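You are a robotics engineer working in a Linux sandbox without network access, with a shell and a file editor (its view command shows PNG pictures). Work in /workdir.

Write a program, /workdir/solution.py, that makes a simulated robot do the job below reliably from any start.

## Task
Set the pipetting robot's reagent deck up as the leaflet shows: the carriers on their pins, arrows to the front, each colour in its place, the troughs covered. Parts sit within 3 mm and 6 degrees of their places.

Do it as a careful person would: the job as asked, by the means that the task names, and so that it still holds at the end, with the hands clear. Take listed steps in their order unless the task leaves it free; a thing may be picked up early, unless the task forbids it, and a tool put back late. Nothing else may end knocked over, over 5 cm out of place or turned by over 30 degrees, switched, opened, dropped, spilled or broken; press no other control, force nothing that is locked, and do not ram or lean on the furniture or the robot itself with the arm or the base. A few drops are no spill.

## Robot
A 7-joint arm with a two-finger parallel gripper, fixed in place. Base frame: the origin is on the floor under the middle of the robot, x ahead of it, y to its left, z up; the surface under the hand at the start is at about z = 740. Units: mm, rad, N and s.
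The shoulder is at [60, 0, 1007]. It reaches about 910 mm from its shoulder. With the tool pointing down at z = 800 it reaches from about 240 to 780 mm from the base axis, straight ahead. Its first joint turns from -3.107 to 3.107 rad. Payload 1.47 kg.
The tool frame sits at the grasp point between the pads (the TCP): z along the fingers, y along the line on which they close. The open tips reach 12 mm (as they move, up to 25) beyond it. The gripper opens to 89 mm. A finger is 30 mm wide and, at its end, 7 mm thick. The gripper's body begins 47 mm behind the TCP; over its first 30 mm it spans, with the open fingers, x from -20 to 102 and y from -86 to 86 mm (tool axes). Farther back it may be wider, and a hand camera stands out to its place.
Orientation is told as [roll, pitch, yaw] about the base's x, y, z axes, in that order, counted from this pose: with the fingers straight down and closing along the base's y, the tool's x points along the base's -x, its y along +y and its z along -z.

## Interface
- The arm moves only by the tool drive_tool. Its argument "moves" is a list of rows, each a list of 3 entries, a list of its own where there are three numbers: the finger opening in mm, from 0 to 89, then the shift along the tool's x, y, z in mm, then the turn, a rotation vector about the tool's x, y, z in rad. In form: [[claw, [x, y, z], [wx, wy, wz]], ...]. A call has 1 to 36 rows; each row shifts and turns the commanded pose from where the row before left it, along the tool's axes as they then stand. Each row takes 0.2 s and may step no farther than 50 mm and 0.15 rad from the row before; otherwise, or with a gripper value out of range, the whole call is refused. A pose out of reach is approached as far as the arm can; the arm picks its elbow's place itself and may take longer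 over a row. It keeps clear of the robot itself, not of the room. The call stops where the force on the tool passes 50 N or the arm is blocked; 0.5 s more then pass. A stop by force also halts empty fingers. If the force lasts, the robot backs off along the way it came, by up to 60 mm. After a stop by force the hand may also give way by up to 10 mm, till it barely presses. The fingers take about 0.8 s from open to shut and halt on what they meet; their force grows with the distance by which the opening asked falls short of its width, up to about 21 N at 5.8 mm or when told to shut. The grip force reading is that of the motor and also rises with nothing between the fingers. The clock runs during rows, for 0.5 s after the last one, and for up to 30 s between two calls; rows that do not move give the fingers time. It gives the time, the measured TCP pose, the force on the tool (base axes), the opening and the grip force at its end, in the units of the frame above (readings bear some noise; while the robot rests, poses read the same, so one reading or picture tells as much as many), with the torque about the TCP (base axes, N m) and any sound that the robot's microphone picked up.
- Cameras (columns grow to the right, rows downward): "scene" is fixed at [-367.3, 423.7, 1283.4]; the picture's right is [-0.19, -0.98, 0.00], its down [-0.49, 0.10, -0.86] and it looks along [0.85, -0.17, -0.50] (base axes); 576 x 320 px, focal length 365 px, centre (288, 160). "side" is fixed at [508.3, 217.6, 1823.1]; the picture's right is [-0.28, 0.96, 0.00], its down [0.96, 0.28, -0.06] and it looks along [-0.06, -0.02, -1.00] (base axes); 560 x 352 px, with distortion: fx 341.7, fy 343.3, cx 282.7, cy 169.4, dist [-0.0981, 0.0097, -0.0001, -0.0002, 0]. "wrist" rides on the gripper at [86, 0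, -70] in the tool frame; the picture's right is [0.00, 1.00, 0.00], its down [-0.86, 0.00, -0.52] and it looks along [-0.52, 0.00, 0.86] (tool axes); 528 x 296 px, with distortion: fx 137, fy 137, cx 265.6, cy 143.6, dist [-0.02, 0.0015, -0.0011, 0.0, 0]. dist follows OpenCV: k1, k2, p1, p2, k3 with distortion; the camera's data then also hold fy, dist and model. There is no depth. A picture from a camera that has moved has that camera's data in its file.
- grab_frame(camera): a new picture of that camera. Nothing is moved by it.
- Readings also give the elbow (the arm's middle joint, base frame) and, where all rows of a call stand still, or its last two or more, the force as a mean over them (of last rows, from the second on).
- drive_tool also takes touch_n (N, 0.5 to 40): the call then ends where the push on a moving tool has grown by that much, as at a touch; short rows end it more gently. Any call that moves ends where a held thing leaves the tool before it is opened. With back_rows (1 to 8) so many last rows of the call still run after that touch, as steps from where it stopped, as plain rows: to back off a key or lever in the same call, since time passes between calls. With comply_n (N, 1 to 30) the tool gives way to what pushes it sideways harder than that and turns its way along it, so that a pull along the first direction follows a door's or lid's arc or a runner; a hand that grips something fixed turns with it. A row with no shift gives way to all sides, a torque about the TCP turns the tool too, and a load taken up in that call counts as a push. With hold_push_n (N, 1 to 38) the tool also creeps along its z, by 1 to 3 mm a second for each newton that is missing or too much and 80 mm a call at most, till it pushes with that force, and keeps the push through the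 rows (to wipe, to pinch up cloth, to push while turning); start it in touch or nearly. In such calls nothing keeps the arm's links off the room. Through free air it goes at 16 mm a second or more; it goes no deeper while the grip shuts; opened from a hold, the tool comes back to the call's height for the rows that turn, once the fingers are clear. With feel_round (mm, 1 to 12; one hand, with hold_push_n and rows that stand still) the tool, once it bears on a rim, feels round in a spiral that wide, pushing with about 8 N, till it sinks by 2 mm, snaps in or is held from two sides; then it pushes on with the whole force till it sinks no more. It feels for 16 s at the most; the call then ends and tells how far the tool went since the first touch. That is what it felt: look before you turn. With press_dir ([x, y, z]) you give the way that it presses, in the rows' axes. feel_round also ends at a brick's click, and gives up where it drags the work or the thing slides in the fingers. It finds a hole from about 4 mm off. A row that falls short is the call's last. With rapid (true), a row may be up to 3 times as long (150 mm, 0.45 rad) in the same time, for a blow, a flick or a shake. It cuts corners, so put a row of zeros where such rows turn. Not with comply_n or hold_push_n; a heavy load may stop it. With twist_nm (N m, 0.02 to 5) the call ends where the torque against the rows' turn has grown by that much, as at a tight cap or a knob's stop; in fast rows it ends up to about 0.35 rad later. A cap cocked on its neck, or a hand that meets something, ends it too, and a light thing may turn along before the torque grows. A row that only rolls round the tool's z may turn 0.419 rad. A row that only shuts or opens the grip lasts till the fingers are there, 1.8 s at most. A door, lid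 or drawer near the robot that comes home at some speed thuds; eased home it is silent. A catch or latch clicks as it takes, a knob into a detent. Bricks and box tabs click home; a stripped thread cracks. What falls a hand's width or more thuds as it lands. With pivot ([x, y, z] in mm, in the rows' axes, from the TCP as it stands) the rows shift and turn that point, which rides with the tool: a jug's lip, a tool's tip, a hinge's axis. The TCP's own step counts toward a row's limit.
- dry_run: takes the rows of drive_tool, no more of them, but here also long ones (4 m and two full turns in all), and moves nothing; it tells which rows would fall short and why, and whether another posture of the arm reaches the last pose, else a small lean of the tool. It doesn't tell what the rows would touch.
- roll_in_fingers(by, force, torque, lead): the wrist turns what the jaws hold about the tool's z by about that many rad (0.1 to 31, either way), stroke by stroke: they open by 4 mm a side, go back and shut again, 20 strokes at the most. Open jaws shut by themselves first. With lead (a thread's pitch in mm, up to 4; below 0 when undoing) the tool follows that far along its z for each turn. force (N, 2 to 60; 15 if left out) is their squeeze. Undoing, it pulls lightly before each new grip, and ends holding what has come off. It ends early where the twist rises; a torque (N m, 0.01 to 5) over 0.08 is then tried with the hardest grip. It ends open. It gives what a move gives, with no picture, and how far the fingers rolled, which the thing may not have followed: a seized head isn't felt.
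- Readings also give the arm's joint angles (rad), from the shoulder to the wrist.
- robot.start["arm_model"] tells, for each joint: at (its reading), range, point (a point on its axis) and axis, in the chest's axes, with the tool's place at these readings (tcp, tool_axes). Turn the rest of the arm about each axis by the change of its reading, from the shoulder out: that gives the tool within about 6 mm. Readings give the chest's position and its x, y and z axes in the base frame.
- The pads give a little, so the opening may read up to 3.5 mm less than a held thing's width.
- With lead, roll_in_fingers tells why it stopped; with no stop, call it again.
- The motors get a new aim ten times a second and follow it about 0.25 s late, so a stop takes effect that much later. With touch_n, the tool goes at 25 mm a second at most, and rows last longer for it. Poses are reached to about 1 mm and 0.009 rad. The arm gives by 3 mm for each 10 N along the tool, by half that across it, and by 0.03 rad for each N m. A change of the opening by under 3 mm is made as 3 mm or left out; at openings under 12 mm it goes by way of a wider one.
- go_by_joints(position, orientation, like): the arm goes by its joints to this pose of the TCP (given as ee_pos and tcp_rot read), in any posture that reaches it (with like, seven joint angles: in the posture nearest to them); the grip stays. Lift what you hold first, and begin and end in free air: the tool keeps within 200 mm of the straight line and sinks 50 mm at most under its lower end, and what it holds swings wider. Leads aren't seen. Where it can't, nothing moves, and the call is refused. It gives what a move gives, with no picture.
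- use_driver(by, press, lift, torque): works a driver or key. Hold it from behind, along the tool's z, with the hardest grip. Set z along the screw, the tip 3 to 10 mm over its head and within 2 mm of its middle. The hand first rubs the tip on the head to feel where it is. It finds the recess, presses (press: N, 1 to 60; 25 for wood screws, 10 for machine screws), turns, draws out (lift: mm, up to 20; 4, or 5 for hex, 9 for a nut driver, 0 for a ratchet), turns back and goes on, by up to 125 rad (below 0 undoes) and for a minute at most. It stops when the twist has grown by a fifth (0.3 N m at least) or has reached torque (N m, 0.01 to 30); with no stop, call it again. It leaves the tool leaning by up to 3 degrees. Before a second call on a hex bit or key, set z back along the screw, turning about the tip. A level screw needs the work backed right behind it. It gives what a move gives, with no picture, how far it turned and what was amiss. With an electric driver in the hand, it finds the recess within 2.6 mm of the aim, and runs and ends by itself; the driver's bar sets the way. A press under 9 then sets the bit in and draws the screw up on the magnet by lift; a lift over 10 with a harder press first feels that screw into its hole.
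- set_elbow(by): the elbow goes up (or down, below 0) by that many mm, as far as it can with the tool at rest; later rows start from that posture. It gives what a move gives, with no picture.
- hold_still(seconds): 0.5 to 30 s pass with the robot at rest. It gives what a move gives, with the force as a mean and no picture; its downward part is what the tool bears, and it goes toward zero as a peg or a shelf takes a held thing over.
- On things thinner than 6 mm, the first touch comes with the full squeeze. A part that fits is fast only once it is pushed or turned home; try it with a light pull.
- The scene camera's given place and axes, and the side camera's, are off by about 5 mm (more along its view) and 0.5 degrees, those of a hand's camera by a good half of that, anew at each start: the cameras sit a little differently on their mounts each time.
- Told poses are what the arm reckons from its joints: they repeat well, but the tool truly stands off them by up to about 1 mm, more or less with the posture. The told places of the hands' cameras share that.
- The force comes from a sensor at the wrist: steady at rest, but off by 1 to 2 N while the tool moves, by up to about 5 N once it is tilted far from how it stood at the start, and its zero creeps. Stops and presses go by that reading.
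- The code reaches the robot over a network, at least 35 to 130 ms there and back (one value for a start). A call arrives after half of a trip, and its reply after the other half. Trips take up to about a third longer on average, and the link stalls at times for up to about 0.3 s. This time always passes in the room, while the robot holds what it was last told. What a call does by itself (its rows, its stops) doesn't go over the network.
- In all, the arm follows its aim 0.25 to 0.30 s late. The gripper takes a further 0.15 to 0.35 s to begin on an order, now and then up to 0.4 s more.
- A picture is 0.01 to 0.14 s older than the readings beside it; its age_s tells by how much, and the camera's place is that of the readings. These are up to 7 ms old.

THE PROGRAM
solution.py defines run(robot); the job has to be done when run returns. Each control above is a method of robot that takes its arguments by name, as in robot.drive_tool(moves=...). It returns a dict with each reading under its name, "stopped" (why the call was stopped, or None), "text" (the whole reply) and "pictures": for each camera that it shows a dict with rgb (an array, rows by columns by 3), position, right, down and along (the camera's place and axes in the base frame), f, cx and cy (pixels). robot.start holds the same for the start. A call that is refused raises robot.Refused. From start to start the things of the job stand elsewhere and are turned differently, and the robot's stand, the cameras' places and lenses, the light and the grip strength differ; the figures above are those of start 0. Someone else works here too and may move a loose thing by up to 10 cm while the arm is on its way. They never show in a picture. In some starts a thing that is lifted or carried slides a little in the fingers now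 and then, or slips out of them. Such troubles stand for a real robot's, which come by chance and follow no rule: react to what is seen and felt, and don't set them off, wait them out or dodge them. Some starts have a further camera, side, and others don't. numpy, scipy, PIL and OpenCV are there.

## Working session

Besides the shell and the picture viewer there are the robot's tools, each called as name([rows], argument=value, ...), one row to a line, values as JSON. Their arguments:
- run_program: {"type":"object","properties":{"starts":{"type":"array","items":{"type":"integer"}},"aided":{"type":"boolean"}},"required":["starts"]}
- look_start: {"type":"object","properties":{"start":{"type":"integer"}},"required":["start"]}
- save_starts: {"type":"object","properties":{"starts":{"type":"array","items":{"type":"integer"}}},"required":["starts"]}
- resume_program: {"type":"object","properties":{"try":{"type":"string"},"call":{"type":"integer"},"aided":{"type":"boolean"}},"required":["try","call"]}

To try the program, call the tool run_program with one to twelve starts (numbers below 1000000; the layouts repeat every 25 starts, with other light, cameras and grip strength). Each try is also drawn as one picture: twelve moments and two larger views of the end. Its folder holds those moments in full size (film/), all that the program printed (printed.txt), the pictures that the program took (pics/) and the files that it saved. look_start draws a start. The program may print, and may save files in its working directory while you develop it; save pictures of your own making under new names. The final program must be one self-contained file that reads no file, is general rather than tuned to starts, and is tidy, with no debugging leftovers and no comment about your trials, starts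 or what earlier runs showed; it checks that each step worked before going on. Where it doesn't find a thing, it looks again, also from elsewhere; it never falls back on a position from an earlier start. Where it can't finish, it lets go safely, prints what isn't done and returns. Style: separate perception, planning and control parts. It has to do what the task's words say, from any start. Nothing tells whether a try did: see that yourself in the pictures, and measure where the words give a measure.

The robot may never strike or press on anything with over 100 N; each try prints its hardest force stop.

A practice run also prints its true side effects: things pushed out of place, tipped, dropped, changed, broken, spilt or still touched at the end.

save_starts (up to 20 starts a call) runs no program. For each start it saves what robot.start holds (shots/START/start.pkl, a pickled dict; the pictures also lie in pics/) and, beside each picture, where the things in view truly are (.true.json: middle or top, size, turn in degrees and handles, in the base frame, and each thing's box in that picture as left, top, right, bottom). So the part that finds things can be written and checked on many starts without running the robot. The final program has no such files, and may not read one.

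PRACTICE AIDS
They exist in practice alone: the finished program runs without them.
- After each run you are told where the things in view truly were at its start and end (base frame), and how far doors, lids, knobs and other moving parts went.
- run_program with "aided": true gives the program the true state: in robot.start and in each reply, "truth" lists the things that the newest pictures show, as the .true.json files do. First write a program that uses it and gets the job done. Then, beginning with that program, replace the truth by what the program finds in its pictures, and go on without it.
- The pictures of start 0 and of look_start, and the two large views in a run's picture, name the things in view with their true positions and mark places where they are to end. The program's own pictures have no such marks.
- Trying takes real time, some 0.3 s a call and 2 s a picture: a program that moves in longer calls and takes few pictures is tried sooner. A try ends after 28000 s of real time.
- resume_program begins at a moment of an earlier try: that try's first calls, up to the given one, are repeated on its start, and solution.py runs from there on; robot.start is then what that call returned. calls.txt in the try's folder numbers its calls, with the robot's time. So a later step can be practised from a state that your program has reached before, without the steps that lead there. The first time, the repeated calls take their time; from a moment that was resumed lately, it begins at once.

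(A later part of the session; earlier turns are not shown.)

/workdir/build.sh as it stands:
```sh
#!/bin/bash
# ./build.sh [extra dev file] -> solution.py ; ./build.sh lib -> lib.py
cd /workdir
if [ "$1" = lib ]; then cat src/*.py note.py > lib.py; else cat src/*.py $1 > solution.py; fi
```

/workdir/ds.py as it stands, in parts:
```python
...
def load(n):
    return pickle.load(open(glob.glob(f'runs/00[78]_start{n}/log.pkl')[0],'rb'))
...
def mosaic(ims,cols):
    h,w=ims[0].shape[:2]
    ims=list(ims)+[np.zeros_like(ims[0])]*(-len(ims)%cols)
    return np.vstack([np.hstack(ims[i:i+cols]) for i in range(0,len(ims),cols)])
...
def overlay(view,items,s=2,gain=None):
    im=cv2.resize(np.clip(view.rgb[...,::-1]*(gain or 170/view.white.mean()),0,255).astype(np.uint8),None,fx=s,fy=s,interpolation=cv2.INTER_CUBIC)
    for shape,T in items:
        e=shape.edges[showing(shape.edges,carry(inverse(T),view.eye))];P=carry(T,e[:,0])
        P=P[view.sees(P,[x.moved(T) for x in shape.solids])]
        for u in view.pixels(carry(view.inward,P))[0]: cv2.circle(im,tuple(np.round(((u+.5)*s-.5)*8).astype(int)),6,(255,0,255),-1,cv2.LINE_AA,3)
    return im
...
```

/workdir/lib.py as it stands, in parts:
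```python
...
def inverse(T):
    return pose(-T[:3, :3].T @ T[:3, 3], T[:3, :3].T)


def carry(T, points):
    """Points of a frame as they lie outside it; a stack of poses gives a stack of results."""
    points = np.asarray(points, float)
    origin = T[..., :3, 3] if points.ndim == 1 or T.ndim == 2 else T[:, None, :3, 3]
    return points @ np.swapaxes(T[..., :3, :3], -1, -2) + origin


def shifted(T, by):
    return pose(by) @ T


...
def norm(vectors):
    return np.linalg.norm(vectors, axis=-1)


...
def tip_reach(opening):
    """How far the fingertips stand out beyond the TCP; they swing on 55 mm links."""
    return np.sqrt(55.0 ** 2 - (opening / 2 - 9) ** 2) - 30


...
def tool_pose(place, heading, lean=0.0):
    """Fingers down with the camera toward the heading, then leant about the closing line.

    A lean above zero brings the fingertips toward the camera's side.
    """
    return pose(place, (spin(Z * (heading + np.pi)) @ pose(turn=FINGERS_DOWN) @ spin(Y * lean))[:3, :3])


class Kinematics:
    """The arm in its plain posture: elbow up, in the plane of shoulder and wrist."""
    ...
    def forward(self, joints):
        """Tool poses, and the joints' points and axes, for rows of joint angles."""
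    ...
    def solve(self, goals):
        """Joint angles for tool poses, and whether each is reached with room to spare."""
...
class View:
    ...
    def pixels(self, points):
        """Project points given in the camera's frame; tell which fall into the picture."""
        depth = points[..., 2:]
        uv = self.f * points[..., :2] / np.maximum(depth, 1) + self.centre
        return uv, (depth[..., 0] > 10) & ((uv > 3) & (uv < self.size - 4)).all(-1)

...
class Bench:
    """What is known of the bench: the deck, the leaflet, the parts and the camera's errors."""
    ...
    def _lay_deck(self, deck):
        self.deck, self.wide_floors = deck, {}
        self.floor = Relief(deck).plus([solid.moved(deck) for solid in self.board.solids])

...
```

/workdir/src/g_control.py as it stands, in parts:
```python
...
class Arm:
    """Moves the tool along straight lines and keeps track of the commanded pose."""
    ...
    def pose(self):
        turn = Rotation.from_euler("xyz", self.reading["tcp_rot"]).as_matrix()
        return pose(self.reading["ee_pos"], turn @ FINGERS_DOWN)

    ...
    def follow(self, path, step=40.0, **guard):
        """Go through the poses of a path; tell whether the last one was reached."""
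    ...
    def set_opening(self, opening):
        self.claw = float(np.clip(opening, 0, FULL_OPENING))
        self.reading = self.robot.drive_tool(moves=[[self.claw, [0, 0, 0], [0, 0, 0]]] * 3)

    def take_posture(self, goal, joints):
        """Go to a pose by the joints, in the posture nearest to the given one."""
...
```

```bash
cd /workdir && sed -n 151,420p runs/009_start122/printed.txt | grep -v "confirm" | sed 's/the force on the tool changed by as much as was asked; the commanded pose now lies on the row.s line, as far along as the tool got/TOUCH/' | cut -c1-190 | head -150
```

```text
  [346] miss used tip cup [ 0.2  1.2 -0.2] tilt 0.000 yaw 0.000
  [350] find trough carrier v[97, 98] @[-342.  -55.   17.] ERR [ 0.4  0.2 -0.7] yaw 0 tilt 0/0 c0.92 e0.56 n160
  [350] plan trough carrier seat w40 lean 0.00->0.00 tw 0 grip [ 0.  0. 29.] cost 0.80
  [350] plan trough carrier seat w40 lean 0.00->0.00 tw 0 grip [ 0.  0. 29.] cost 0.80
  [355] STOPPED drive_tool: stopped in row 16: TOUCH | f [0.4, 0.2, 0.3] w 50.1 j [0.981, 0.164, -0.251, 2.461, 0.08, 0.52, 0.656]
trough carrier: the fingers met something
  [362] find trough carrier v[100, 101] @[-342.  -55.   18.] ERR [ 0.4  0.2 -0.4] yaw 0 tilt 0/0 c0.90 e0.55 n160
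  [362] plan trough carrier seat w40 lean 0.00->0.00 tw 0 grip [ 0.  0. 29.] cost 0.80
  [362] plan trough carrier seat w40 lean 0.00->0.00 tw 0 grip [ 0.  0. 29.] cost 0.80
  [367] STOPPED drive_tool: stopped in row 18: TOUCH | f [0.2, 0.7, -0.1] w 50.1 j [1.059, 0.173, -0.328, 2.454, 0.113, 0.532, 0.63]
trough carrier: the fingers met something
  [374] find trough carrier v[103, 104] @[-342.  -55.   18.] ERR [ 0.5  0.4 -0.5] yaw 0 tilt 0/0 c0.87 e0.56 n160
  [374] plan trough carrier seat w40 lean 0.00->0.00 tw 0 grip [ 0.  0. 29.] cost 0.80
  [374] plan trough carrier seat w40 lean 0.00->0.00 tw 0 grip [ 0.  0. 29.] cost 0.80
  [383] in hand trough carrier v[106] @[-81.   0.  77.] ERR [-0.3 -0.6  0.2] yaw 0 tilt 0/0 slid [ 0.6 -0.2  0. ] -0.002 [6.4 6.4 6.4 4.3 5.2 3.6] c0.87 e0.57 n143
  [385] STOPPED drive_tool: stopped in row 12: TOUCH | f [0.0, 0.1, 0.2] w 40.0 j [0.894, 0.007, -0.859, 2.627, 0.009, 0.51, 0.024]
  [385] lowered short 0.5 f [0.0, 0.1, 0.2] stopped in row 12: TOUCH 
  [393] find trough carrier v[107, 108] @[-83.   1.  32.] ERR [-0.  -0.3 -1.2] yaw 0 tilt 0/0 c0.94 e0.56 n182
  [393] miss trough carrier [-0.6  0.5 -0.6] tilt 0.000 yaw 0.002
  [397] find vial carrier v[109, 110] @[-287.    1.   18.] ERR [ 0.   0.1 -0.4] yaw 0 tilt 0/0 c0.96 e0.69 n134
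  [397] plan vial carrier seat w34 lean 0.00->0.00 tw 0 grip [ 0.  0. 35.] cost 0.56
  [405] STOPPED drive_tool: stopped in row 7: the held thing left the tool; the commanded pose is now the measured one | f [-0.2, 0.6, -0.3] w 0.0 j [1.218, -0.105, -0.979, 2.443, -0.127, 0.
vial carrier: it slipped out of the fingers
  [413] find vial carrier v[112, 113] @[-232.   19.   18.] ERR [-0.4  0.4 -0.1] yaw 0 tilt 0/0 c0.95 e0.68 n159
  [417] find vial carrier v[114, 115] @[-232.   19.   18.] ERR [-0.3  0.5 -0.5] yaw 0 tilt 0/0 c0.95 e0.69 n134
  [417] plan vial carrier seat w34 lean 0.00->0.00 tw 0 grip [ 0.  0. 35.] cost 0.56
  [426] in hand vial carrier v[117] @[-1.  1. 78.] ERR [-0.1 -0.3 -0.6] yaw 0 tilt 0/0 slid [ 0.5 -0.1  0.1] -0.005 [7.2 7.2 7.2 6.5 7.2 7.2] c0.92 e0.67 n117
  [428] STOPPED drive_tool: stopped in row 12: TOUCH | f [0.4, 0.4, -0.5] w 34.1 j [1.81, -0.009, -2.002, 2.604, -0.012, 0.531, -0.183]
  [428] lowered short 0.1 f [0.4, 0.4, -0.5] stopped in row 12: TOUCH 
  [436] find vial carrier v[118, 119] @[-0.  0. 32.] ERR [-0.4  0.3 -1.1] yaw 0 tilt 0/0 c0.96 e0.63 n156
  [436] miss vial carrier [-0.2  0.1 -0.6] tilt 0.000 yaw 0.002
  [440] find white trough v[120, 121] @[175.  70.  27.] ERR [-0.5  0.5 -0.9] yaw 0 tilt 0/0 c0.93 e0.64 n80
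  [440] plan white trough seat w28 lean 0.00->0.00 tw 0 grip [ 0.  0. 50.] cost 0.41
  [449] in hand white trough v[123] @[-83. -35.  92.] ERR [-0.4 -0.3 -0.2] yaw 0 tilt 0/0 slid [ 0.3 -0.   0.3] -0.006 [4.  3.9 4.  4.  3.9 4. ] c0.89 e0.48 n72
  [451] lowered short 0.3 f [-1.5, 1.0, 5.5] None 
  [459] find white trough v[124, 125] @[-83. -34.  47.] ERR [-0.3  0.8 -0.7] yaw -0 tilt 0/0 c0.92 e0.58 n79
  [459] miss white trough [-0.7  1.3 -0.1] tilt 0.000 yaw -0.004
  [463] find brown trough v[126, 127] @[312.  78.  27.] ERR [-0.4  0.7 -1.4] yaw 0 tilt 0/0 c0.78 e0.64 n80
  [463] plan brown trough seat w28 lean 0.00->0.00 tw 0 grip [ 0.  0. 50.] cost 0.38
  [472] in hand brown trough v[129] @[-83.  34.  87.] ERR [-0.7 -0.3 -0.3] yaw 0 tilt 1/0 slid [-0.6 -0.1  5.4] -0.026 [1.4 1.2 2.3 2.3 2.3 2.3] c0.51 e0.49 n72
  [474] STOPPED drive_tool: stopped in row 12: TOUCH | f [0.1, 0.4, 0.3] w 27.9 j [1.546, 0.134, -1.501, 2.501, 0.236, 0.623, -0.147]
  [474] lowered short 0.1 f [0.1, 0.4, 0.3] stopped in row 12: TOUCH 
  [482] find brown trough v[130, 131] @[-83.  36.  47.] ERR [ 0.   0.3 -1.2] yaw 0 tilt 0/0 c0.73 e0.55 n79
  [482] miss brown trough [-1.1  0.6 -0.6] tilt 0.000 yaw 0.006
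  [486] find lid of the white trough v[132, 133] @[396.  27.  18.] ERR [-0.4  0.6 -1.1] yaw -0 tilt 0/0 c0.82 e0.63 n82
  [486] plan lid of the white trough seat w12 lean 0.00->0.00 tw 0 grip [ 0.  0. 41.] cost 0.75
  [486] plan lid of the white trough seat w12 lean 0.00->0.00 tw 0 grip [ 0.  0. 41.] cost 0.75
  [495] in hand lid of the white trough v[135] @[-82. -36. 118.] ERR [-0.4 -0.  -0.4] yaw -0 tilt 0/1 slid [-1.  -0.  -0.2] 0.003 [1.6 1.5 1.4 1.4 1.3 1.1] c0.46 e0.50 n39
  [497] lowered short 0.1 f [-0.7, 0.4, 3.6] None 
  [505] find lid of the white trough v[136, 137] @[-83. -34.  71.] ERR [-0.1  0.4 -1.3] yaw 0 tilt 0/0 c0.68 e0.52 n70
  [505] miss lid of the white trough [-1.3  1.4 -1.2] tilt 0.000 yaw 0.005
  [505] plan lid of the white trough seat w12 lean 0.00->0.00 tw 0 grip [ 0.  0. 41.] cost 0.84
  [505] plan lid of the white trough seat w12 lean 0.00->0.00 tw 0 grip [ 0.  0. 41.] cost 0.84
  [514] in hand lid of the white trough v[139] @[-82. -36. 117.] ERR [-1.4  0.1 -0.6] yaw -0 tilt 0/0 slid [-1.2 -0.  -0.5] 0.002 [1.6 1.7 1.3 1.1 1.2 1.3] c0.48 e0.49 n39
  [516] lowered short -0.4 f [-0.1, 1.2, 3.2] None 
  [524] find lid of the white trough v[140, 141] @[-83. -33.  71.] ERR [ 0.1  0.5 -1.2] yaw 0 tilt 0/0 c0.70 e0.54 n81
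  [524] miss lid of the white trough [-1.4  1.6 -1.1] tilt 0.000 yaw 0.007
  [524] plan lid of the white trough seat w12 lean 0.00->0.00 tw 0 grip [ 0.  0. 41.] cost 0.84
  [524] plan lid of the white trough seat w12 lean 0.00->0.00 tw 0 grip [ 0.  0. 41.] cost 0.84
  [533] in hand lid of the white trough v[143] @[-82. -36. 118.] ERR [-1.6 -0.7 -1.4] yaw -0 tilt 0/1 slid [-1.1 -0.  -0.5] 0.004 [1.6 1.6 1.3 1.5 1.4 1.4] c0.47 e0.50 n39
  [535] STOPPED drive_tool: stopped in row 13: TOUCH | f [0.0, 0.1, 0.4] w 12.0 j [0.855, -0.353, -0.848, 2.683, -0.393, 0.744, 0.339]
  [535] lowered short -0.3 f [0.0, 0.1, 0.4] stopped in row 13: TOUCH 
  [543] find lid of the white trough v[144, 145] @[-84. -33.  71.] ERR [-0.9  0.8 -1.1] yaw 0 tilt 0/0 c0.69 e0.53 n81
  [543] miss lid of the white trough [-1.7  1.6 -1. ] tilt 0.000 yaw 0.002
  [543] plan lid of the white trough seat w12 lean 0.00->0.00 tw 0 grip [ 0.  0. 41.] cost 0.84
  [543] plan lid of the white trough seat w12 lean 0.00->0.00 tw 0 grip [ 0.  0. 41.] cost 0.84
  [552] in hand lid of the white trough v[147] @[-81. -36. 118.] ERR [-1.1 -0.4 -1.2] yaw 0 tilt 0/0 slid [-0.5 -0.  -0.2] -0.001 [1.6 1.5 1.3 1.3 1.1 1.2] c0.50 e0.44 n39
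  [554] lowered short -0.3 f [-0.5, 0.2, 2.8] None 
  [562] find lid of the white trough v[148, 149] @[-84. -34.  71.] ERR [-0.3 -0.2 -1.3] yaw 0 tilt 0/0 c0.70 e0.53 n81
  [562] miss lid of the white trough [-1.7  1.2 -1.2] tilt 0.000 yaw 0.006
  [562] plan lid of the white trough seat w12 lean 0.00->0.00 tw 0 grip [ 0.  0. 41.] cost 0.84
  [562] plan lid of the white trough seat w12 lean 0.00->0.00 tw 0 grip [ 0.  0. 41.] cost 0.84
  [571] in hand lid of the white trough v[151] @[-82. -35. 118.] ERR [-1.  -0.2 -1.4] yaw 0 tilt 0/1 slid [-0.5 -0.  -0.1] -0.001 [1.6 1.6 1.3 1.3 1.4 1.4] c0.51 e0.47 n39
  [573] lowered short -0.7 f [0.5, 0.3, 2.0] None 
  [581] find lid of the white trough v[152, 153] @[-84. -34.  71.] ERR [-0.1 -0.1 -1.1] yaw 0 tilt 0/0 c0.69 e0.54 n81
  [581] miss lid of the white trough [-1.8  1.4 -1. ] tilt 0.000 yaw 0.003
  [581] plan lid of the white trough seat w12 lean 0.00->0.00 tw 0 grip [ 0.  0. 41.] cost 0.84
  [581] plan lid of the white trough seat w12 lean 0.00->0.00 tw 0 grip [ 0.  0. 41.] cost 0.84
  [590] in hand lid of the white trough v[155] @[-82. -35. 118.] ERR [-0.6  0.2 -1.4] yaw 0 tilt 0/1 slid [-0.3 -0.  -0.1] -0.001 [1.5 1.5 1.3 1.3 1.2 1.2] c0.47 e0.46 n39
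  [592] STOPPED drive_tool: stopped in row 11: TOUCH | f [0.0, 0.2, -0.7] w 12.0 j [0.885, -0.398, -0.88, 2.686, -0.443, 0.766, 0.372]
  [592] lowered short 4.4 f [0.0, 0.2, -0.7] stopped in row 11: TOUCH 
  [595] in hand lid of the white trough v[156] @[-82. -35. 117.] ERR [-0.9 -0.6 -1.6] yaw 0 tilt 0/0 slid [-0.1 -0.  -0.1] -0.001 [1.6 1.6 1.2 1.1 1.3 1. ] c0.50 e0.47 n39
  [597] lowered short -0.7 f [0.7, 0.4, 0.9] None 
  [605] find lid of the white trough v[157, 158] @[-84. -34.  71.] ERR [-0.1  0.  -1. ] yaw 0 tilt 0/0 c0.69 e0.55 n81
  [605] miss lid of the white trough [-1.9  1.5 -1. ] tilt 0.000 yaw 0.003
  [605] plan lid of the white trough seat w12 lean 0.00->0.00 tw 0 grip [ 0.  0. 41.] cost 0.84
  [605] plan lid of the white trough seat w12 lean 0.00->0.00 tw 0 grip [ 0.  0. 41.] cost 0.84
  [614] in hand lid of the white trough v[160] @[-82. -36. 117.] ERR [-1.   0.1 -1.1] yaw 0 tilt 0/1 slid [-1.  -0.  -0.3] 0.001 [1.6 1.7 1.2 1.2 1.5 1.5] c0.47 e0.50 n39
  [616] lowered short -0.6 f [-0.9, 0.5, 3.5] None 
  [624] find lid of the white trough v[161, 162] @[-84. -33.  71.] ERR [-0.   0.7 -1.3] yaw -0 tilt 0/0 c0.70 e0.54 n81
  [624] miss lid of the white trough [-1.6  1.5 -1.3] tilt 0.000 yaw 0.011
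  [624] plan lid of the white trough seat w12 lean 0.00->0.00 tw 0 grip [ 0.  0. 41.] cost 0.84
  [624] plan lid of the white trough seat w12 lean 0.00->0.00 tw 0 grip [ 0.  0. 41.] cost 0.84
  [633] in hand lid of the white trough v[164] @[-82. -36. 118.] ERR [-0.9 -0.  -1.4] yaw 0 tilt 0/0 slid [-0.8 -0.  -0.7] -0.004 [1.5 1.5 1.3 1.2 1.2 1.2] c0.47 e0.44 n39
  [635] lowered short -0.9 f [-0.2, -0.2, 1.8] None 
  [643] find lid of the white trough v[165, 166] @[-84. -33.  71.] ERR [-0.9  0.8 -1.1] yaw 0 tilt 0/0 c0.69 e0.56 n81
  [643] miss lid of the white trough [-1.7  1.7 -1. ] tilt 0.000 yaw 0.002
  [643] plan lid of the white trough seat w12 lean 0.00->0.00 tw 0 grip [ 0.  0. 41.] cost 0.84
  [643] plan lid of the white trough seat w12 lean 0.00->0.00 tw 0 grip [ 0.  0. 41.] cost 0.84
  [652] in hand lid of the white trough v[168] @[-82. -36. 118.] ERR [-1.6 -0.3 -1.2] yaw 0 tilt 0/1 slid [-0.9 -0.  -0.5] -0.001 [1.6 1.6 1.2 1.3 1.3 1.2] c0.48 e0.50 n39
  [654] lowered short -0.7 f [0.5, 0.4, 1.0] None 
  [662] find lid of the brown trough v[169, 170] @[260. -46.  18.] ERR [-0.1  0.5 -0.8] yaw -0 tilt 0/0 c0.80 e0.58 n80
  [662] plan lid of the brown trough seat w12 lean 0.00->0.00 tw 0 grip [ 0.  0. 41.] cost 0.73
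  [671] in hand lid of the brown trough v[172] @[-82.  35. 116.] ERR [-0.4 -0.8  0.4] yaw -0 tilt 0/0 slid [ 0.3 -0.   0.7] 0.000 [1.7 1.8 1.4 1.4 1.3 1.3] c0.52 e0.45 n43
  [673] lowered short 0.8 f [-0.9, 0.5, 5.5] None 
  [681] find lid of the brown trough v[173, 174] @[-84.  36.  71.] ERR [ 0.1  0.7 -1.3] yaw 0 tilt 0/0 c0.77 e0.54 n81
  [681] miss lid of the brown trough [-1.5  0.6 -1.2] tilt 0.000 yaw 0.007
  [685] find red vial v[175, 176] @[ 364. -102.   36.] ERR [-0.5  0.8 -0.6] yaw -0 tilt 0/0 c0.56 e0.56 n54
  [685] plan red vial seat w18 lean 0.00->0.00 tw 0 grip [ 0.  0. 51.] cost 0.33
  [694] in hand red vial v[178] @[ -1. -59.  99.] ERR [-5.2  1.3 -3. ] yaw 0 tilt 0/1 slid [-4.3 -0.   2. ] 0.010 [1.5 1.6 1.3 1.2 1.8 1.7] c0.58 e0.40 n49
  [696] STOPPED drive_tool: stopped in row 7: TOUCH | f [0.4, 0.5, 0.4] w 17.2 j [2.023, 0.408, -2.194, 2.717, 0.497, 0.74, -0.328]
  [696] lowered short 12.3 f [0.4, 0.5, 0.4] stopped in row 7: TOUCH 
  [699] in hand red vial v[179] @[  0. -54. 102.] ERR [-4.2  1.  -3.1] yaw -0 tilt 0/1 slid [0.4 0.  0. ] 0.001 [1.9 1.8 1.6 1.4 1.3 1.6] c0.60 e0.41 n49
  [701] STOPPED drive_tool: stopped in row 9: TOUCH | f [0.1, 0.3, 0.9] w 17.2 j [2.012, 0.4, -2.185, 2.709, 0.492, 0.745, -0.333]
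  [701] lowered short 12.0 f [0.1, 0.3, 0.9] stopped in row 9: TOUCH 
  [702] STOPPED drive_tool: stopped in row 4: it sank and bears again, or is held from two sides; the commanded pose is now the measured one | f [0.0, 0.5, 0.6] w 17.2 j [1.97, 0.377, -2.117
  [702] felt short -3.0 f [0.0, 0.5, 0.6] stopped in row 4: it sank and bears again, or is held from two sides; the commanded pose is now the measured one time_s: 1589.4
ee_pos: [371.5, -69.4, 817.7]
tcp_rot: [0.007, -0.011, 2.884]
force: [0.0, 0.5, 0.6]
mean force: [-0.03, 0.13, 6.87]
wrist_torque: [-0.04, 0.05, 0.01]
gripper_width: 17.2
finger_force: 27.4
joint angles: [1.97, 0.377, -2.117, 2.735, 0.508, 0.684, -0.332]
elbow: [68.8, 93.0, 1288.9]
jo
  [710] find red vial v[180, 181] @[ -1. -53.  69.] ERR [-0.4  1.1 11.9] yaw -0 tilt 0/0 c0.38 e0.22 n55
  [713] SHORT by [17.31 12.77  6.23] [-0.02 -0.31  0.29] j [ 2.05  2.05 -2.66  2.62  0.46  2.03 -0.05]
  [715] find red vial v[180, 181, 182, 183] @[ -1. -53.  68.] ERR [-0.8  0.9 11.2] yaw -0 tilt 0/0 c0.38 e0.22 n54
  [733] find red vial v9 @[ -0. -53.  70.] ERR [-0.7  0.2 12.6] yaw 0 tilt 0/0 c0.32 e0.23 n56
  [733] find red vial v9 @[ -0. -53.  70.] ERR [-0.6  0.2 12.5] yaw 0 tilt 0/0 c0.32 e0.24 n56
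  [751] find red vial v18 @[ -1. -53.  69.] ERR [-0.6  0.6 12. ] yaw 0 tilt 0/0 c0.32 e0.23 n56
  [751] find red vial v18 @[ -1. -53.  69.] ERR [-0.6  0.6 12. ] yaw -0 tilt 0/0 c0.32 e0.23 n56
red vial: I cannot find it
  [755] find yellow vial v[202, 203] @[ 116. -174.   29.] ERR [-0.3  0.4 -0.2] yaw 0 tilt 0/0 c0.73 e0.59 n57
  [755] plan yellow vial seat w18 lean 0.00->0.00 tw 0 grip [ 0.  0. 51.] cost 0.37
  [764] in hand yellow vial v[205] @[ -1. -22.  99.] ERR [-4.1  1.3 -3.1] yaw 0 tilt 0/0 slid [-3.6  0.   2.7] 0.009 [2.1 2.2 1.4 1.5 2.4 2.4] c0.72 e0.43 n49
  [766] STOPPED drive_tool: stopped in row 9: TOUCH | f [0.6, 0.1, 0.8] w 17.2 j [0.62, -0.192, -0.834, 2.606, -0.227, 0.689, 0.234]
  [766] lowered short 12.8 f [0.6, 0.1, 0.8] stopped in row 9: TOUCH 
  [769] in hand yellow vial v[206] @[ -0. -18. 102.] ERR [-3.6  0.1 -2.9] yaw 0 tilt 0/1 slid [-0.  -0.  -0.1] -0.002 [2.3 2.3 1.7 1.5 1.5 1.6] c0.71 e0.42 n49
  [771] STOPPED drive_tool: stopped in row 8: TOUCH | f [0.8, 0.3, 0.5] w 17.2 j [0.602, -0.195, -0.817, 2.613, -0.227, 0.682, 0.236]
  [771] lowered short 13.0 f [0.8, 0.3, 0.5] stopped in row 8: TOUCH 
  [772] STOPPED drive_tool: stopped in row 4: it sank and bears again, or is held from two sides; the commanded pose is now the measured one | f [1.0, 0.1, 0.1] w 17.2 j [0.593, -0.155, -0.8
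  [772] felt short -2.4 f [1.0, 0.1, 0.1] stopped in row 4: it sank and bears again, or is held from two sides; the commanded pose is now the measured one time_s: 1771.7
ee_pos: [407.4, -68.8, 818.9]
tcp_rot: [0.007, 0.0, 2.877]
force: [1.0, 0.1, 0.1]
mean force: [0.3, -0.28, 7.03]
wrist_torque: [0.01, 0.17, 0.01]
```

```bash
cd /workdir && sed -n 421,900p runs/009_start122/printed.txt | grep -v "confirm" | grep -E "^ +\[|^[a-z ]+: [a-zI]" | sed 's/the force on the tool changed by as much as was asked; the commanded pose now lies on the row.s line, as far along as the tool got/TOUCH/' | cut -c1-170 | head -70
```

```text
  [894] SHORT by [ 17.35   1.12 -12.98] [-0.08  0.07 -0.52] j [-3.01 -1.35  1.52  1.77 -1.85 -1.66  3.06]
yellow vial: the hand did not get there
  [899] SHORT by [35.24 20.07  7.57] [ 0.24  0.35 -1.01] j [-3.06 -1.3   1.57  1.9  -1.82 -1.65  1.83]
  [899] find yellow vial v[235] @[192. -20.  18.] ERR [-0.7 -1.1  1.1] yaw 0 tilt 106/89 c0.84 e0.51 n55
  [899] plan yellow vial PARK w18 lean 0.10->0.26 tw 0 grip [ 0. 22. 25.] cost 4.68
  [902] SHORT by [ 16.96   1.33 -12.03] [-0.09  0.07 -0.52] j [-3.   -1.35  1.52  1.77 -1.85 -1.65  3.06]
yellow vial: the hand did not get there
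  [905] SHORT by [-93.45 -53.74  11.1 ] [0.25 0.18 0.97] j [-3.06 -1.22  1.61  1.74 -2.06 -1.52  2.61]
  [906] SHORT by [-60.36 -17.82   2.94] [ 0.05 -0.1  -0.76] j [-3.06 -1.22  1.61  1.76 -2.05 -1.52  2.64]
  [907] SHORT by [-144.45 -109.56  124.52] [ 0.38 -0.2  -1.35] j [-3.06 -1.3   1.54  1.77 -1.98 -1.59  2.6 ]
  [908] SHORT by [ -24.98 -128.3   209.31] [0.21 0.01 0.13] j [-3.06 -1.32  1.52  1.76 -1.97 -1.61  2.59]
  [910] find green vial v[236] @[ 273. -144.   37.] ERR [-2.2 -1.1 -0.1] yaw 0 tilt 4/0 c0.49 e0.27 n54
  [911] SHORT by [-54.78  -6.17 -61.27] [-0.01 -0.15 -0.74] j [-3.06 -1.2   1.47  1.72 -2.24 -1.57  1.62]
  [912] SHORT by [-14.68  -4.21 -53.77] [-0.04 -0.12 -1.55] j [-3.06 -1.15  1.51  1.76 -2.24 -1.53  1.82]
  [913] SHORT by [-68.38 -71.42  22.35] [ 0.34 -0.05 -2.14] j [-3.06 -1.15  1.51  1.75 -2.24 -1.54  1.83]
  [914] SHORT by [  18.84 -115.    152.79] [ 0.11  0.01 -0.64] j [-3.06 -1.1   1.54  1.75 -2.28 -1.5   1.87]
  [915] SHORT by [-43.13 -88.45  21.25] [ 0.31  0.06 -1.49] j [-3.06 -1.13  1.52  1.75 -2.25 -1.52  1.85]
  [928] SHORT by [-88.81 -93.41  -1.32] [-0.    0.   -1.71] j [-3.06 -1.01  1.61  1.65 -2.03 -1.49  1.64]
  [929] SHORT by [  39.05 -123.31   -1.72] [ 0.01 -0.01 -0.78] j [-3.06 -1.12  1.51  1.66 -1.93 -1.58  1.6 ]
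  [930] SHORT by [160.14 -92.57  -2.32] [ 0.01 -0.    0.14] j [-3.06 -1.12  1.51  1.64 -1.93 -1.58  1.6 ]
  [930] find green vial v6 @[ 272. -141.   38.] ERR [ 0.4 -0.3  1.3] yaw 0 tilt 0/0 c0.57 e0.37 n57
  [931] SHORT by [-166.82  -34.23  -68.12] [ 0.03  0.24 -0.06] j [-3.06 -1.12  1.51  1.67 -1.93 -1.57  1.58]
  [932] SHORT by [-107.21   -1.68  -63.72] [ 0.24  0.14 -1.72] j [-3.06 -0.99  1.62  1.68 -2.05 -1.45  1.74]
  [933] SHORT by [-190.22  -92.09   56.26] [ 0.72  0.17 -2.23] j [-3.06 -1.11  1.51  1.69 -1.95 -1.55  1.7 ]
  [934] SHORT by [ -69.93 -111.92  142.85] [ 0.23  0.33 -0.81] j [-3.06 -1.1   1.52  1.69 -1.95 -1.55  1.7 ]
  [936] find green vial v[243] @[ 273. -143.   37.] ERR [-1.6 -1.4  0.3] yaw 0 tilt 4/0 c0.50 e0.25 n53
  [937] SHORT by [-68.41 -10.49 -69.71] [-0.01 -0.19 -0.6 ] j [-3.06 -1.08  1.58  1.64 -2.39 -1.48  1.5 ]
  [938] SHORT by [-19.66   3.14 -63.01] [-0.09 -0.15 -1.81] j [-3.06 -1.19  1.48  1.7  -2.25 -1.55  1.58]
  [939] SHORT by [-71.24 -66.04  12.6 ] [ 0.32 -0.   -2.35] j [-3.06 -1.07  1.57  1.7  -2.33 -1.48  1.7 ]
  [940] SHORT by [-41.48 -81.1   71.51] [ 0.08 -0.04 -1.64] j [-3.06 -1.07  1.57  1.69 -2.33 -1.49  1.71]
  [941] SHORT by [-48.57 -14.45   6.  ] [ 0.31 -0.5  -1.69] j [-3.04 -1.23  1.25  2.17 -1.85 -1.66  3.06]
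green vial: I cannot find it
  [945] find blue vial v[244, 245] @[  74. -173.   29.] ERR [-0.1  0.6 -0.4] yaw 0 tilt 0/0 c0.72 e0.55 n58
  [945] plan blue vial seat w18 lean 0.00->0.00 tw 0 grip [ 0.  0. 51.] cost 0.33
  [954] in hand blue vial v[247] @[ -0.  54. 102.] ERR [-0.9  0.2 -0.7] yaw 0 tilt 0/0 slid [-0.5  0.  -0.5] 0.001 [1.5 1.6 1.3 1.3 1.4 1.4] c0.55 e0.34 n51
  [956] lowered short 0.2 f [0.2, 0.7, 4.0] None 
  [964] find blue vial v[248, 249] @[ 0. 56. 56.] ERR [ 0.1 -0.2 -0.6] yaw 0 tilt 0/0 c0.58 e0.49 n45
  [964] miss blue vial [ 0.4  1.6 -0.6] tilt 0.000 yaw -0.259
  [965] SHORT by [-38.88  21.38  20.64] [-0.24 -0.07 -0.43] j [-2.4  -1.22  1.53  1.88 -1.93 -1.65  3.06]
  [969] miss tip rack [3.9 2.6 1.5] tilt 0.134 yaw -0.005
  [969] miss used tip cup [0.5 1.9 0.1] tilt 0.000 yaw -0.000
  [969] miss blue vial [0.5 1.8 0.4] tilt 0.000 yaw 0.000
  [969] miss lid of the brown trough [-1.4  0.9 -0.7] tilt 0.000 yaw 0.005
  [973] find white trough v[252, 253] @[-83. -34.  51.] ERR [-0.1  0.5  2.9] yaw 1 tilt 4/0 c0.44 e0.44 n76
  [973] miss white trough [-2.6  0.9  3.5] tilt 0.062 yaw 0.010
white trough: there is no way to grip it
  [986] SHORT by [-88.81 -93.21  -0.42] [-0.   -0.01 -1.71] j [-3.06 -1.05  1.57  1.65 -1.99 -1.52  1.61]
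  [987] SHORT by [  38.85 -124.01   -0.92] [ 0.   -0.01 -0.78] j [-3.06 -1.06  1.57  1.65 -1.99 -1.53  1.62]
  [988] SHORT by [161.24 -93.27  -1.62] [0.01 0.   0.13] j [-3.06 -1.05  1.57  1.65 -1.98 -1.52  1.62]
  [988] find red vial v6 @[  1. -53.  69.] ERR [ 0.2 -1.6 12.4] yaw 0 tilt 0/0 c0.33 e0.22 n56
  [988] find red vial v6 @[  7. -56.  72.] ERR [-2.4 -7.6 14.8] yaw -0 tilt 14/0 c0.34 e0.24 n63
  [989] SHORT by [-22.81  35.39  -3.39] [-0.   -0.02 -0.06] j [-1.8  -1.39  1.28  2.03 -1.87 -1.66  3.07]
  [1002] SHORT by [95.76 10.1   0.31] [-0.02 -0.   -0.42] j [-0.35  1.33 -1.64  1.12 -1.76 -1.66  3.07]
  [1003] SHORT by [145.96   5.1   -0.89] [ 0.01 -0.04  1.77] j [-0.68  1.31 -1.39  0.41 -1.85 -1.67  3.05]
  [1003] find red vial v12 @[  6. -56.  70.] ERR [-2.  -6.6 13.4] yaw -0 tilt 16/0 c0.44 e0.27 n61
  [1007] find red vial v[266, 267] @[ -3. -56.  64.] ERR [-2.4  1.9  7. ] yaw 0 tilt 8/0 c0.50 e0.41 n51
  [1007] miss red vial [-5.1 -5.5  7.4] tilt 0.147 yaw -0.313
  [1007] plan red vial seat w18 lean 0.15->0.00 tw 0 grip [ 0.  0. 57.] cost 0.35
  [1016] in hand red vial v[269] @[  1. -50. 100.] ERR [0.6 0.2 3.4] yaw -0 tilt 2/8 slid [4.5 0.  1.1] 0.034 [0.4 1.5 1.1 1.2 1.2 1.3] c0.60 e0.30 n51
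  [1018] STOPPED drive_tool: stopped in row 6: TOUCH | f [1.1, 0.1, 1.4] w 17.6 j [0.922, 0.74, -1.525, 2.286, -2.271, -1.061, 2.264]
  [1018] lowered short 18.6 f [1.1, 0.1, 1.4] stopped in row 6: TOUCH 
  [1021] in hand red vial v[270] @[ -1. -57.  97.] ERR [-2.2  0.6 -1.3] yaw -0 tilt 4/6 slid [-2.7  0.   5.2] 0.072 [1.5 1.8 1.  1.1 1.2 1.2] c0.59 e0.37 n50
  [1023] STOPPED drive_tool: stopped in row 7: TOUCH | f [0.7, -0.2, 1.0] w 17.6 j [0.841, 0.803, -1.461, 2.196, -2.29, -1.147, 2.29]
  [1023] lowered short 14.2 f [0.7, -0.2, 1.0] stopped in row 7: TOUCH 
  [1024] STOPPED drive_tool: stopped in row 4: it sank and bears again, or is held from two sides; the commanded pose is now the measured one | f [1.7, 0.7, 1.6] w 17.6 j
  [1024] felt short -1.1 f [1.7, 0.7, 1.6] stopped in row 4: it sank and bears again, or is held from two sides; the commanded pose is now the measured one time_s: 2359.6
  [1031] SHORT by [ 2.98  3.05 -0.44] [ 0.02 -0.   -0.19] j [ 0.94  1.24 -1.83  2.31 -2.   -1.65  3.06]
  [1031] find red vial v[271] @[ -1. -53.  70.] ERR [ 1.4  1.1 12.8] yaw -0 tilt 13/0 c0.46 e0.30 n50
  [1031] miss red vial [ 2.6 -4.9 13.6] tilt 0.234 yaw -0.120
  [1031] plan red vial seat w18 lean 0.23->0.00 tw 0 grip [ 0.  0. 51.] cost 0.37
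```

```bash
cd /workdir && export OMP_NUM_THREADS=1 OPENBLAS_NUM_THREADS=1; cat > rl.py <<'EOF'
"""helpers for run logs"""
from ds import *
import lib,sys,time
np.set_printoptions(precision=2,suppress=True,linewidth=170)
class Log:
    def __init__(s,name):
        s.d=pickle.load(open(glob.glob(f'runs/{name}*/log.pkl')[0],'rb'));s.b=b=Bench()
        b._lay_deck(s.d['deck']);b.leaflet,b.mount,b.white=s.d['leaflet'],s.d['mount'],s.d['white'];s.ev=s.d['events']
    def view(s,i):
        e=s.d['log'][i];return s.b.view(e['pic'],e['T'],e['w'])
    def truth(s,i): return s.d['log'][i]['truth']
    def at(s,e):
        for p,T,k in zip(s.b.parts,e['poses'],e['seated']): p.pose,p.is_seated=T,k
        return s.b.parts[e['part']],[s.view(i) for i in e['views']]
    def event(s,kind,v): return [e for e in s.ev if e['kind']==kind and v in e['views']]
def crop(view,items,centre,half=40,s=6):
    im=overlay(view,items,s);u=view.pixels(carry(view.inward,centre))[0];x,y=((u+.5)*s).astype(int)
    im=cv2.copyMakeBorder(im,*[half*s]*4,cv2.BORDER_CONSTANT);return im[y:y+2*half*s,x:x+2*half*s]
EOF
cat > q2.py <<'EOF'
from rl import *
L=Log('009');ims=[]
for v in (178,205):
    e=L.event('in hand',v)[0];p,(V,)=L.at(e);c=carry(e['T'],p.shape.middle)
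    ims+=[crop(V,[],c,36),crop(V,[(p.shape,e['more'][0])],c,36),crop(V,[(p.shape,e['T'])],c,36)]
cv2.imwrite('v/a.png',mosaic(ims,3))
print(L.b.mount,L.b.deck)
EOF
python q2.py
```

```text
[[ 1.    0.   -0.    2.88]
 [-0.    1.    0.   -0.09]
 [ 0.   -0.    1.    2.8 ]
 [ 0.    0.    0.    1.  ]] [[  0.     1.     0.   424.53]
 [ -1.     0.     0.   -69.88]
 [  0.     0.     1.   739.95]
 [  0.     0.     0.     1.  ]]
```

View /workdir/v/a.png

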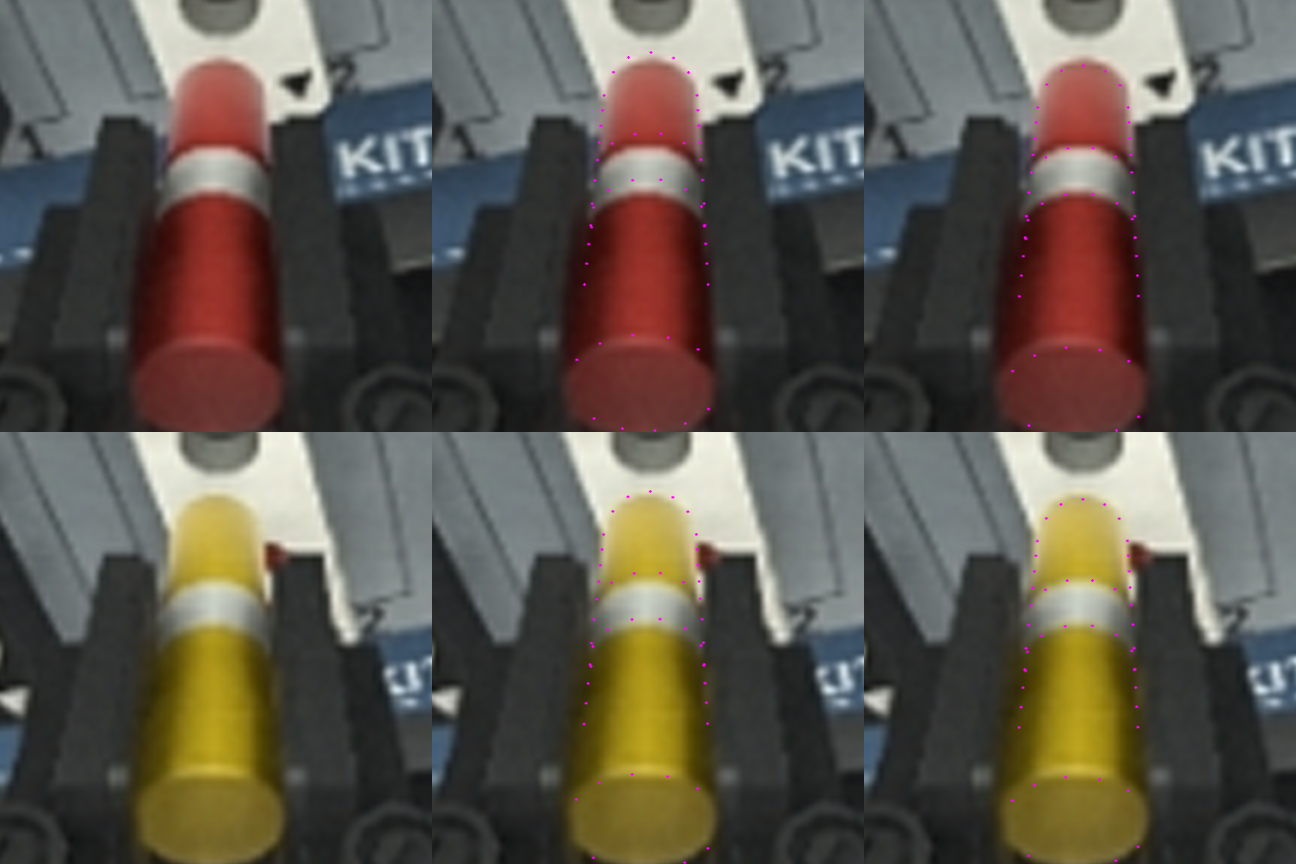

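```bash
cd /workdir && cat > x1.py <<'EOF'
def note(*a): pass
def run(robot):
    np.set_printoptions(precision=2,suppress=True,linewidth=170)
    arm=Arm(robot);K=Kinematics(robot.start)
    D=pose((425,-70,740),Z*-np.pi/2)
    at=lambda x,y,z,h=0: tool_pose(carry(D,(x,y,z)),h)
    T=at(230,70,200);arm.take_posture(T,K.solve([T])[0][0]);print(arm.reading['time_s'],arm.joints)
    for op in (30,70):
        arm.set_opening(op);w=arm.opening;print('opening',w,tip_reach(w))
        for t in ((3,6,7.5,9,10.5,12,13.5,15,18,22,26) if op==30 else (3,9,12,15,20)):
            x=189+t+w/2;top=48+tip_reach(w)
            arm.follow([shifted(arm.aim,Z*(740+top+25-arm.aim[2,3])),at(x,70,top+25),at(x,70,top+4)])
            ok=arm.follow([at(x,70,top-37)],step=2,touch_n=3)
            p=carry(inverse(D),arm.pose[:3,3]);print(f't {p[0]-189-w/2:.1f} depth {top-p[2]:.1f} arrived {ok}',arm.reading['force'])
        arm.follow([shifted(arm.aim,Z*70)])
    for x,y in ((-100,-100),(200,-130),(-300,0),(0,-50),(380,100)):
        T=at(x,y,170);arm.follow([T]);t=arm.reading['time_s'];j=arm.joints;jj=K.solve([T])[0][0]
        sh=np.linspace(0,1,11)[:,None];dev=norm(K.forward(j+sh*(jj-j))[0][:,:3,3]-T[:3,3]).max()
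        arm.take_posture(T,jj);print(j,'->',arm.joints,'dt',round(arm.reading['time_s']-t,2),'dev',round(dev,1),arm.pose[:3,3]-T[:3,3])
EOF
./build.sh x1.py
```

```text
(no output)
```

run_program(starts=[22], aided=true)

```text
start 22: the program ran to its end; ended at 106 s after 47 calls; force stops 0; side effects: none; picture: runs/010_start22/film.png
truly, at the start (base frame, mm): deck plate middle [425.0, -70.0, 761.0], turned -90.0 degrees; trough carrier middle [425.0, 295.0, 758.0], turned -90.0 degrees; vial carrier middle [425.0, 217.0, 758.0], turned -90.0 degrees; tip carrier middle [425.0, 128.0, 758.0], turned -90.0 degrees; reagent trough middle [495.0, -245.0, 768.0], turned -90.0 degrees; trough lid middle [452.0, -466.0, 759.0], turned -179.0 degrees; reagent trough middle [503.0, -382.0, 768.0], turned -84.0 degrees; trough lid middle [379.0, -330.0, 759.0], turned -31.0 degrees; dye vial middle [323.0, -435.0, 777.0], turned 74.0 degrees; dye vial middle [251.0, -186.0, 769.0], turned -43.0 degrees; dye vial middle [283.0, -342.0, 777.0], turned -10.0 degrees; dye vial middle [252.0, -145.0, 769.0], turned 119.0 degrees; pipette tip rack middle [640.0, -368.0, 763.0], turned -148.0 degrees; used tip cup middle [531.0, -470.0, 775.0], turned 109.0 degrees; deck kit board middle [410.0, -70.0, 752.0], turned -90.0 degrees; deck leaflet middle [686.0, -85.0, 873.0], turned -93.0 degrees
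truly, at the end (base frame, mm): deck plate middle [425.0, -70.0, 761.0], turned -90.0 degrees; trough carrier middle [425.0, 295.0, 758.0], turned -90.0 degrees; vial carrier middle [425.0, 217.0, 758.0], turned -90.0 degrees; tip carrier middle [425.0, 128.0, 758.0], turned -90.0 degrees; reagent trough middle [496.0, -245.0, 768.0], turned -90.0 degrees; trough lid middle [452.0, -466.0, 759.0], turned -179.0 degrees; reagent trough middle [503.0, -382.0, 768.0], turned -84.0 degrees; trough lid middle [379.0, -330.0, 759.0], turned -31.0 degrees; dye vial middle [323.0, -435.0, 777.0], turned 74.0 degrees; dye vial middle [251.0, -186.0, 769.0], turned -43.0 degrees; dye vial middle [283.0, -342.0, 777.0], turned -10.0 degrees; dye vial middle [252.0, -145.0, 769.0], turned 119.0 degrees; pipette tip rack middle [640.0, -368.0, 763.0], turned -148.0 degrees; used tip cup middle [531.0, -470.0, 775.0], turned 109.0 degrees; draining peg middle [359.0, -610.0, 793.0], turned -90.0 degrees; draining stand middle [490.0, -660.0, 754.0], turned -90.0 degrees
4.0 [-0.63  0.22  0.03  1.85 -0.01  1.07 -0.6 ]
opening 30.4 24.649428176331362
t 3.0 depth -0.2 arrived False [-0.3, 0.2, 0.9]
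t 5.9 depth 0.0 arrived False [-0.4, 0.1, 1.2]
t 8.2 depth 7.7 arrived False [-0.3, -0.3, 0.6]
t 8.0 depth 7.7 arrived False [-0.1, 0.1, 0.5]
t 10.6 depth 7.5 arrived False [-0.5, -0.5, 0.9]
t 12.4 depth 7.9 arrived False [-0.4, -0.4, 0.3]
t 13.3 depth 7.7 arrived False [-0.1, -0.1, 0.6]
t 14.7 depth 37.8 arrived True [-0.5, -0.3, 0.2]
t 17.4 depth 36.5 arrived True [-0.4, -0.4, 0.1]
t 22.2 depth 35.8 arrived True [-0.3, -0.2, 0.1]
t 26.0 depth 37.1 arrived True [-0.5, -0.6, 0.0]
opening 70.4 18.35866003106372
t 3.3 depth -0.0 arrived False [-0.6, -0.3, 1.1]
t 8.7 depth 7.7 arrived False [-0.7, -0.4, 0.5]
t 12.1 depth 7.8 arrived False [-0.2, -0.5, 0.7]
t 14.4 depth 38.4 arrived True [-0.1, -0.3, 0.1]
t 19.3 depth 36.2 arrived True [-0.4, -0.2, 0.2]
[-0.19 -0.71  0.29  2.79  0.22  1.05 -0.08] -> [ 0.09 -0.67  0.02  2.79  0.02  1.03  0.1 ] dt 1.2 dev 2.5 [ 0.4 -0.1  0.4]
[-0.21 -0.37 -0.63  2.52 -0.27  0.95 -0.64] -> [-0.81 -0.31 -0.04  2.53 -0.01  0.92 -0.84] dt 1.5 dev 7.3 [0.1 0.6 0.2]
[-0.41 -0.1   0.95  2.27  0.1   0.93  0.48] -> [ 0.48 -0.06  0.08  2.28  0.01  0.92  0.55] dt 2.0 dev 5.7 [-0.2  0.  -0.1]
[ 0.2  -0.47 -0.4   2.63 -0.21  0.97 -0.04] -> [-0.21 -0.44 -0.01  2.63 -0.    0.94 -0.22] dt 1.3 dev 3.4 [-0.4 -0.1 -0.3]
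[-0.59  0.68 -0.27  1.26  0.18  1.22 -0.86] -> [-0.76  0.67 -0.01  1.25  0.01  1.22 -0.77] dt 1.2 dev 2.8 [0.1 0.4 0.6]
```

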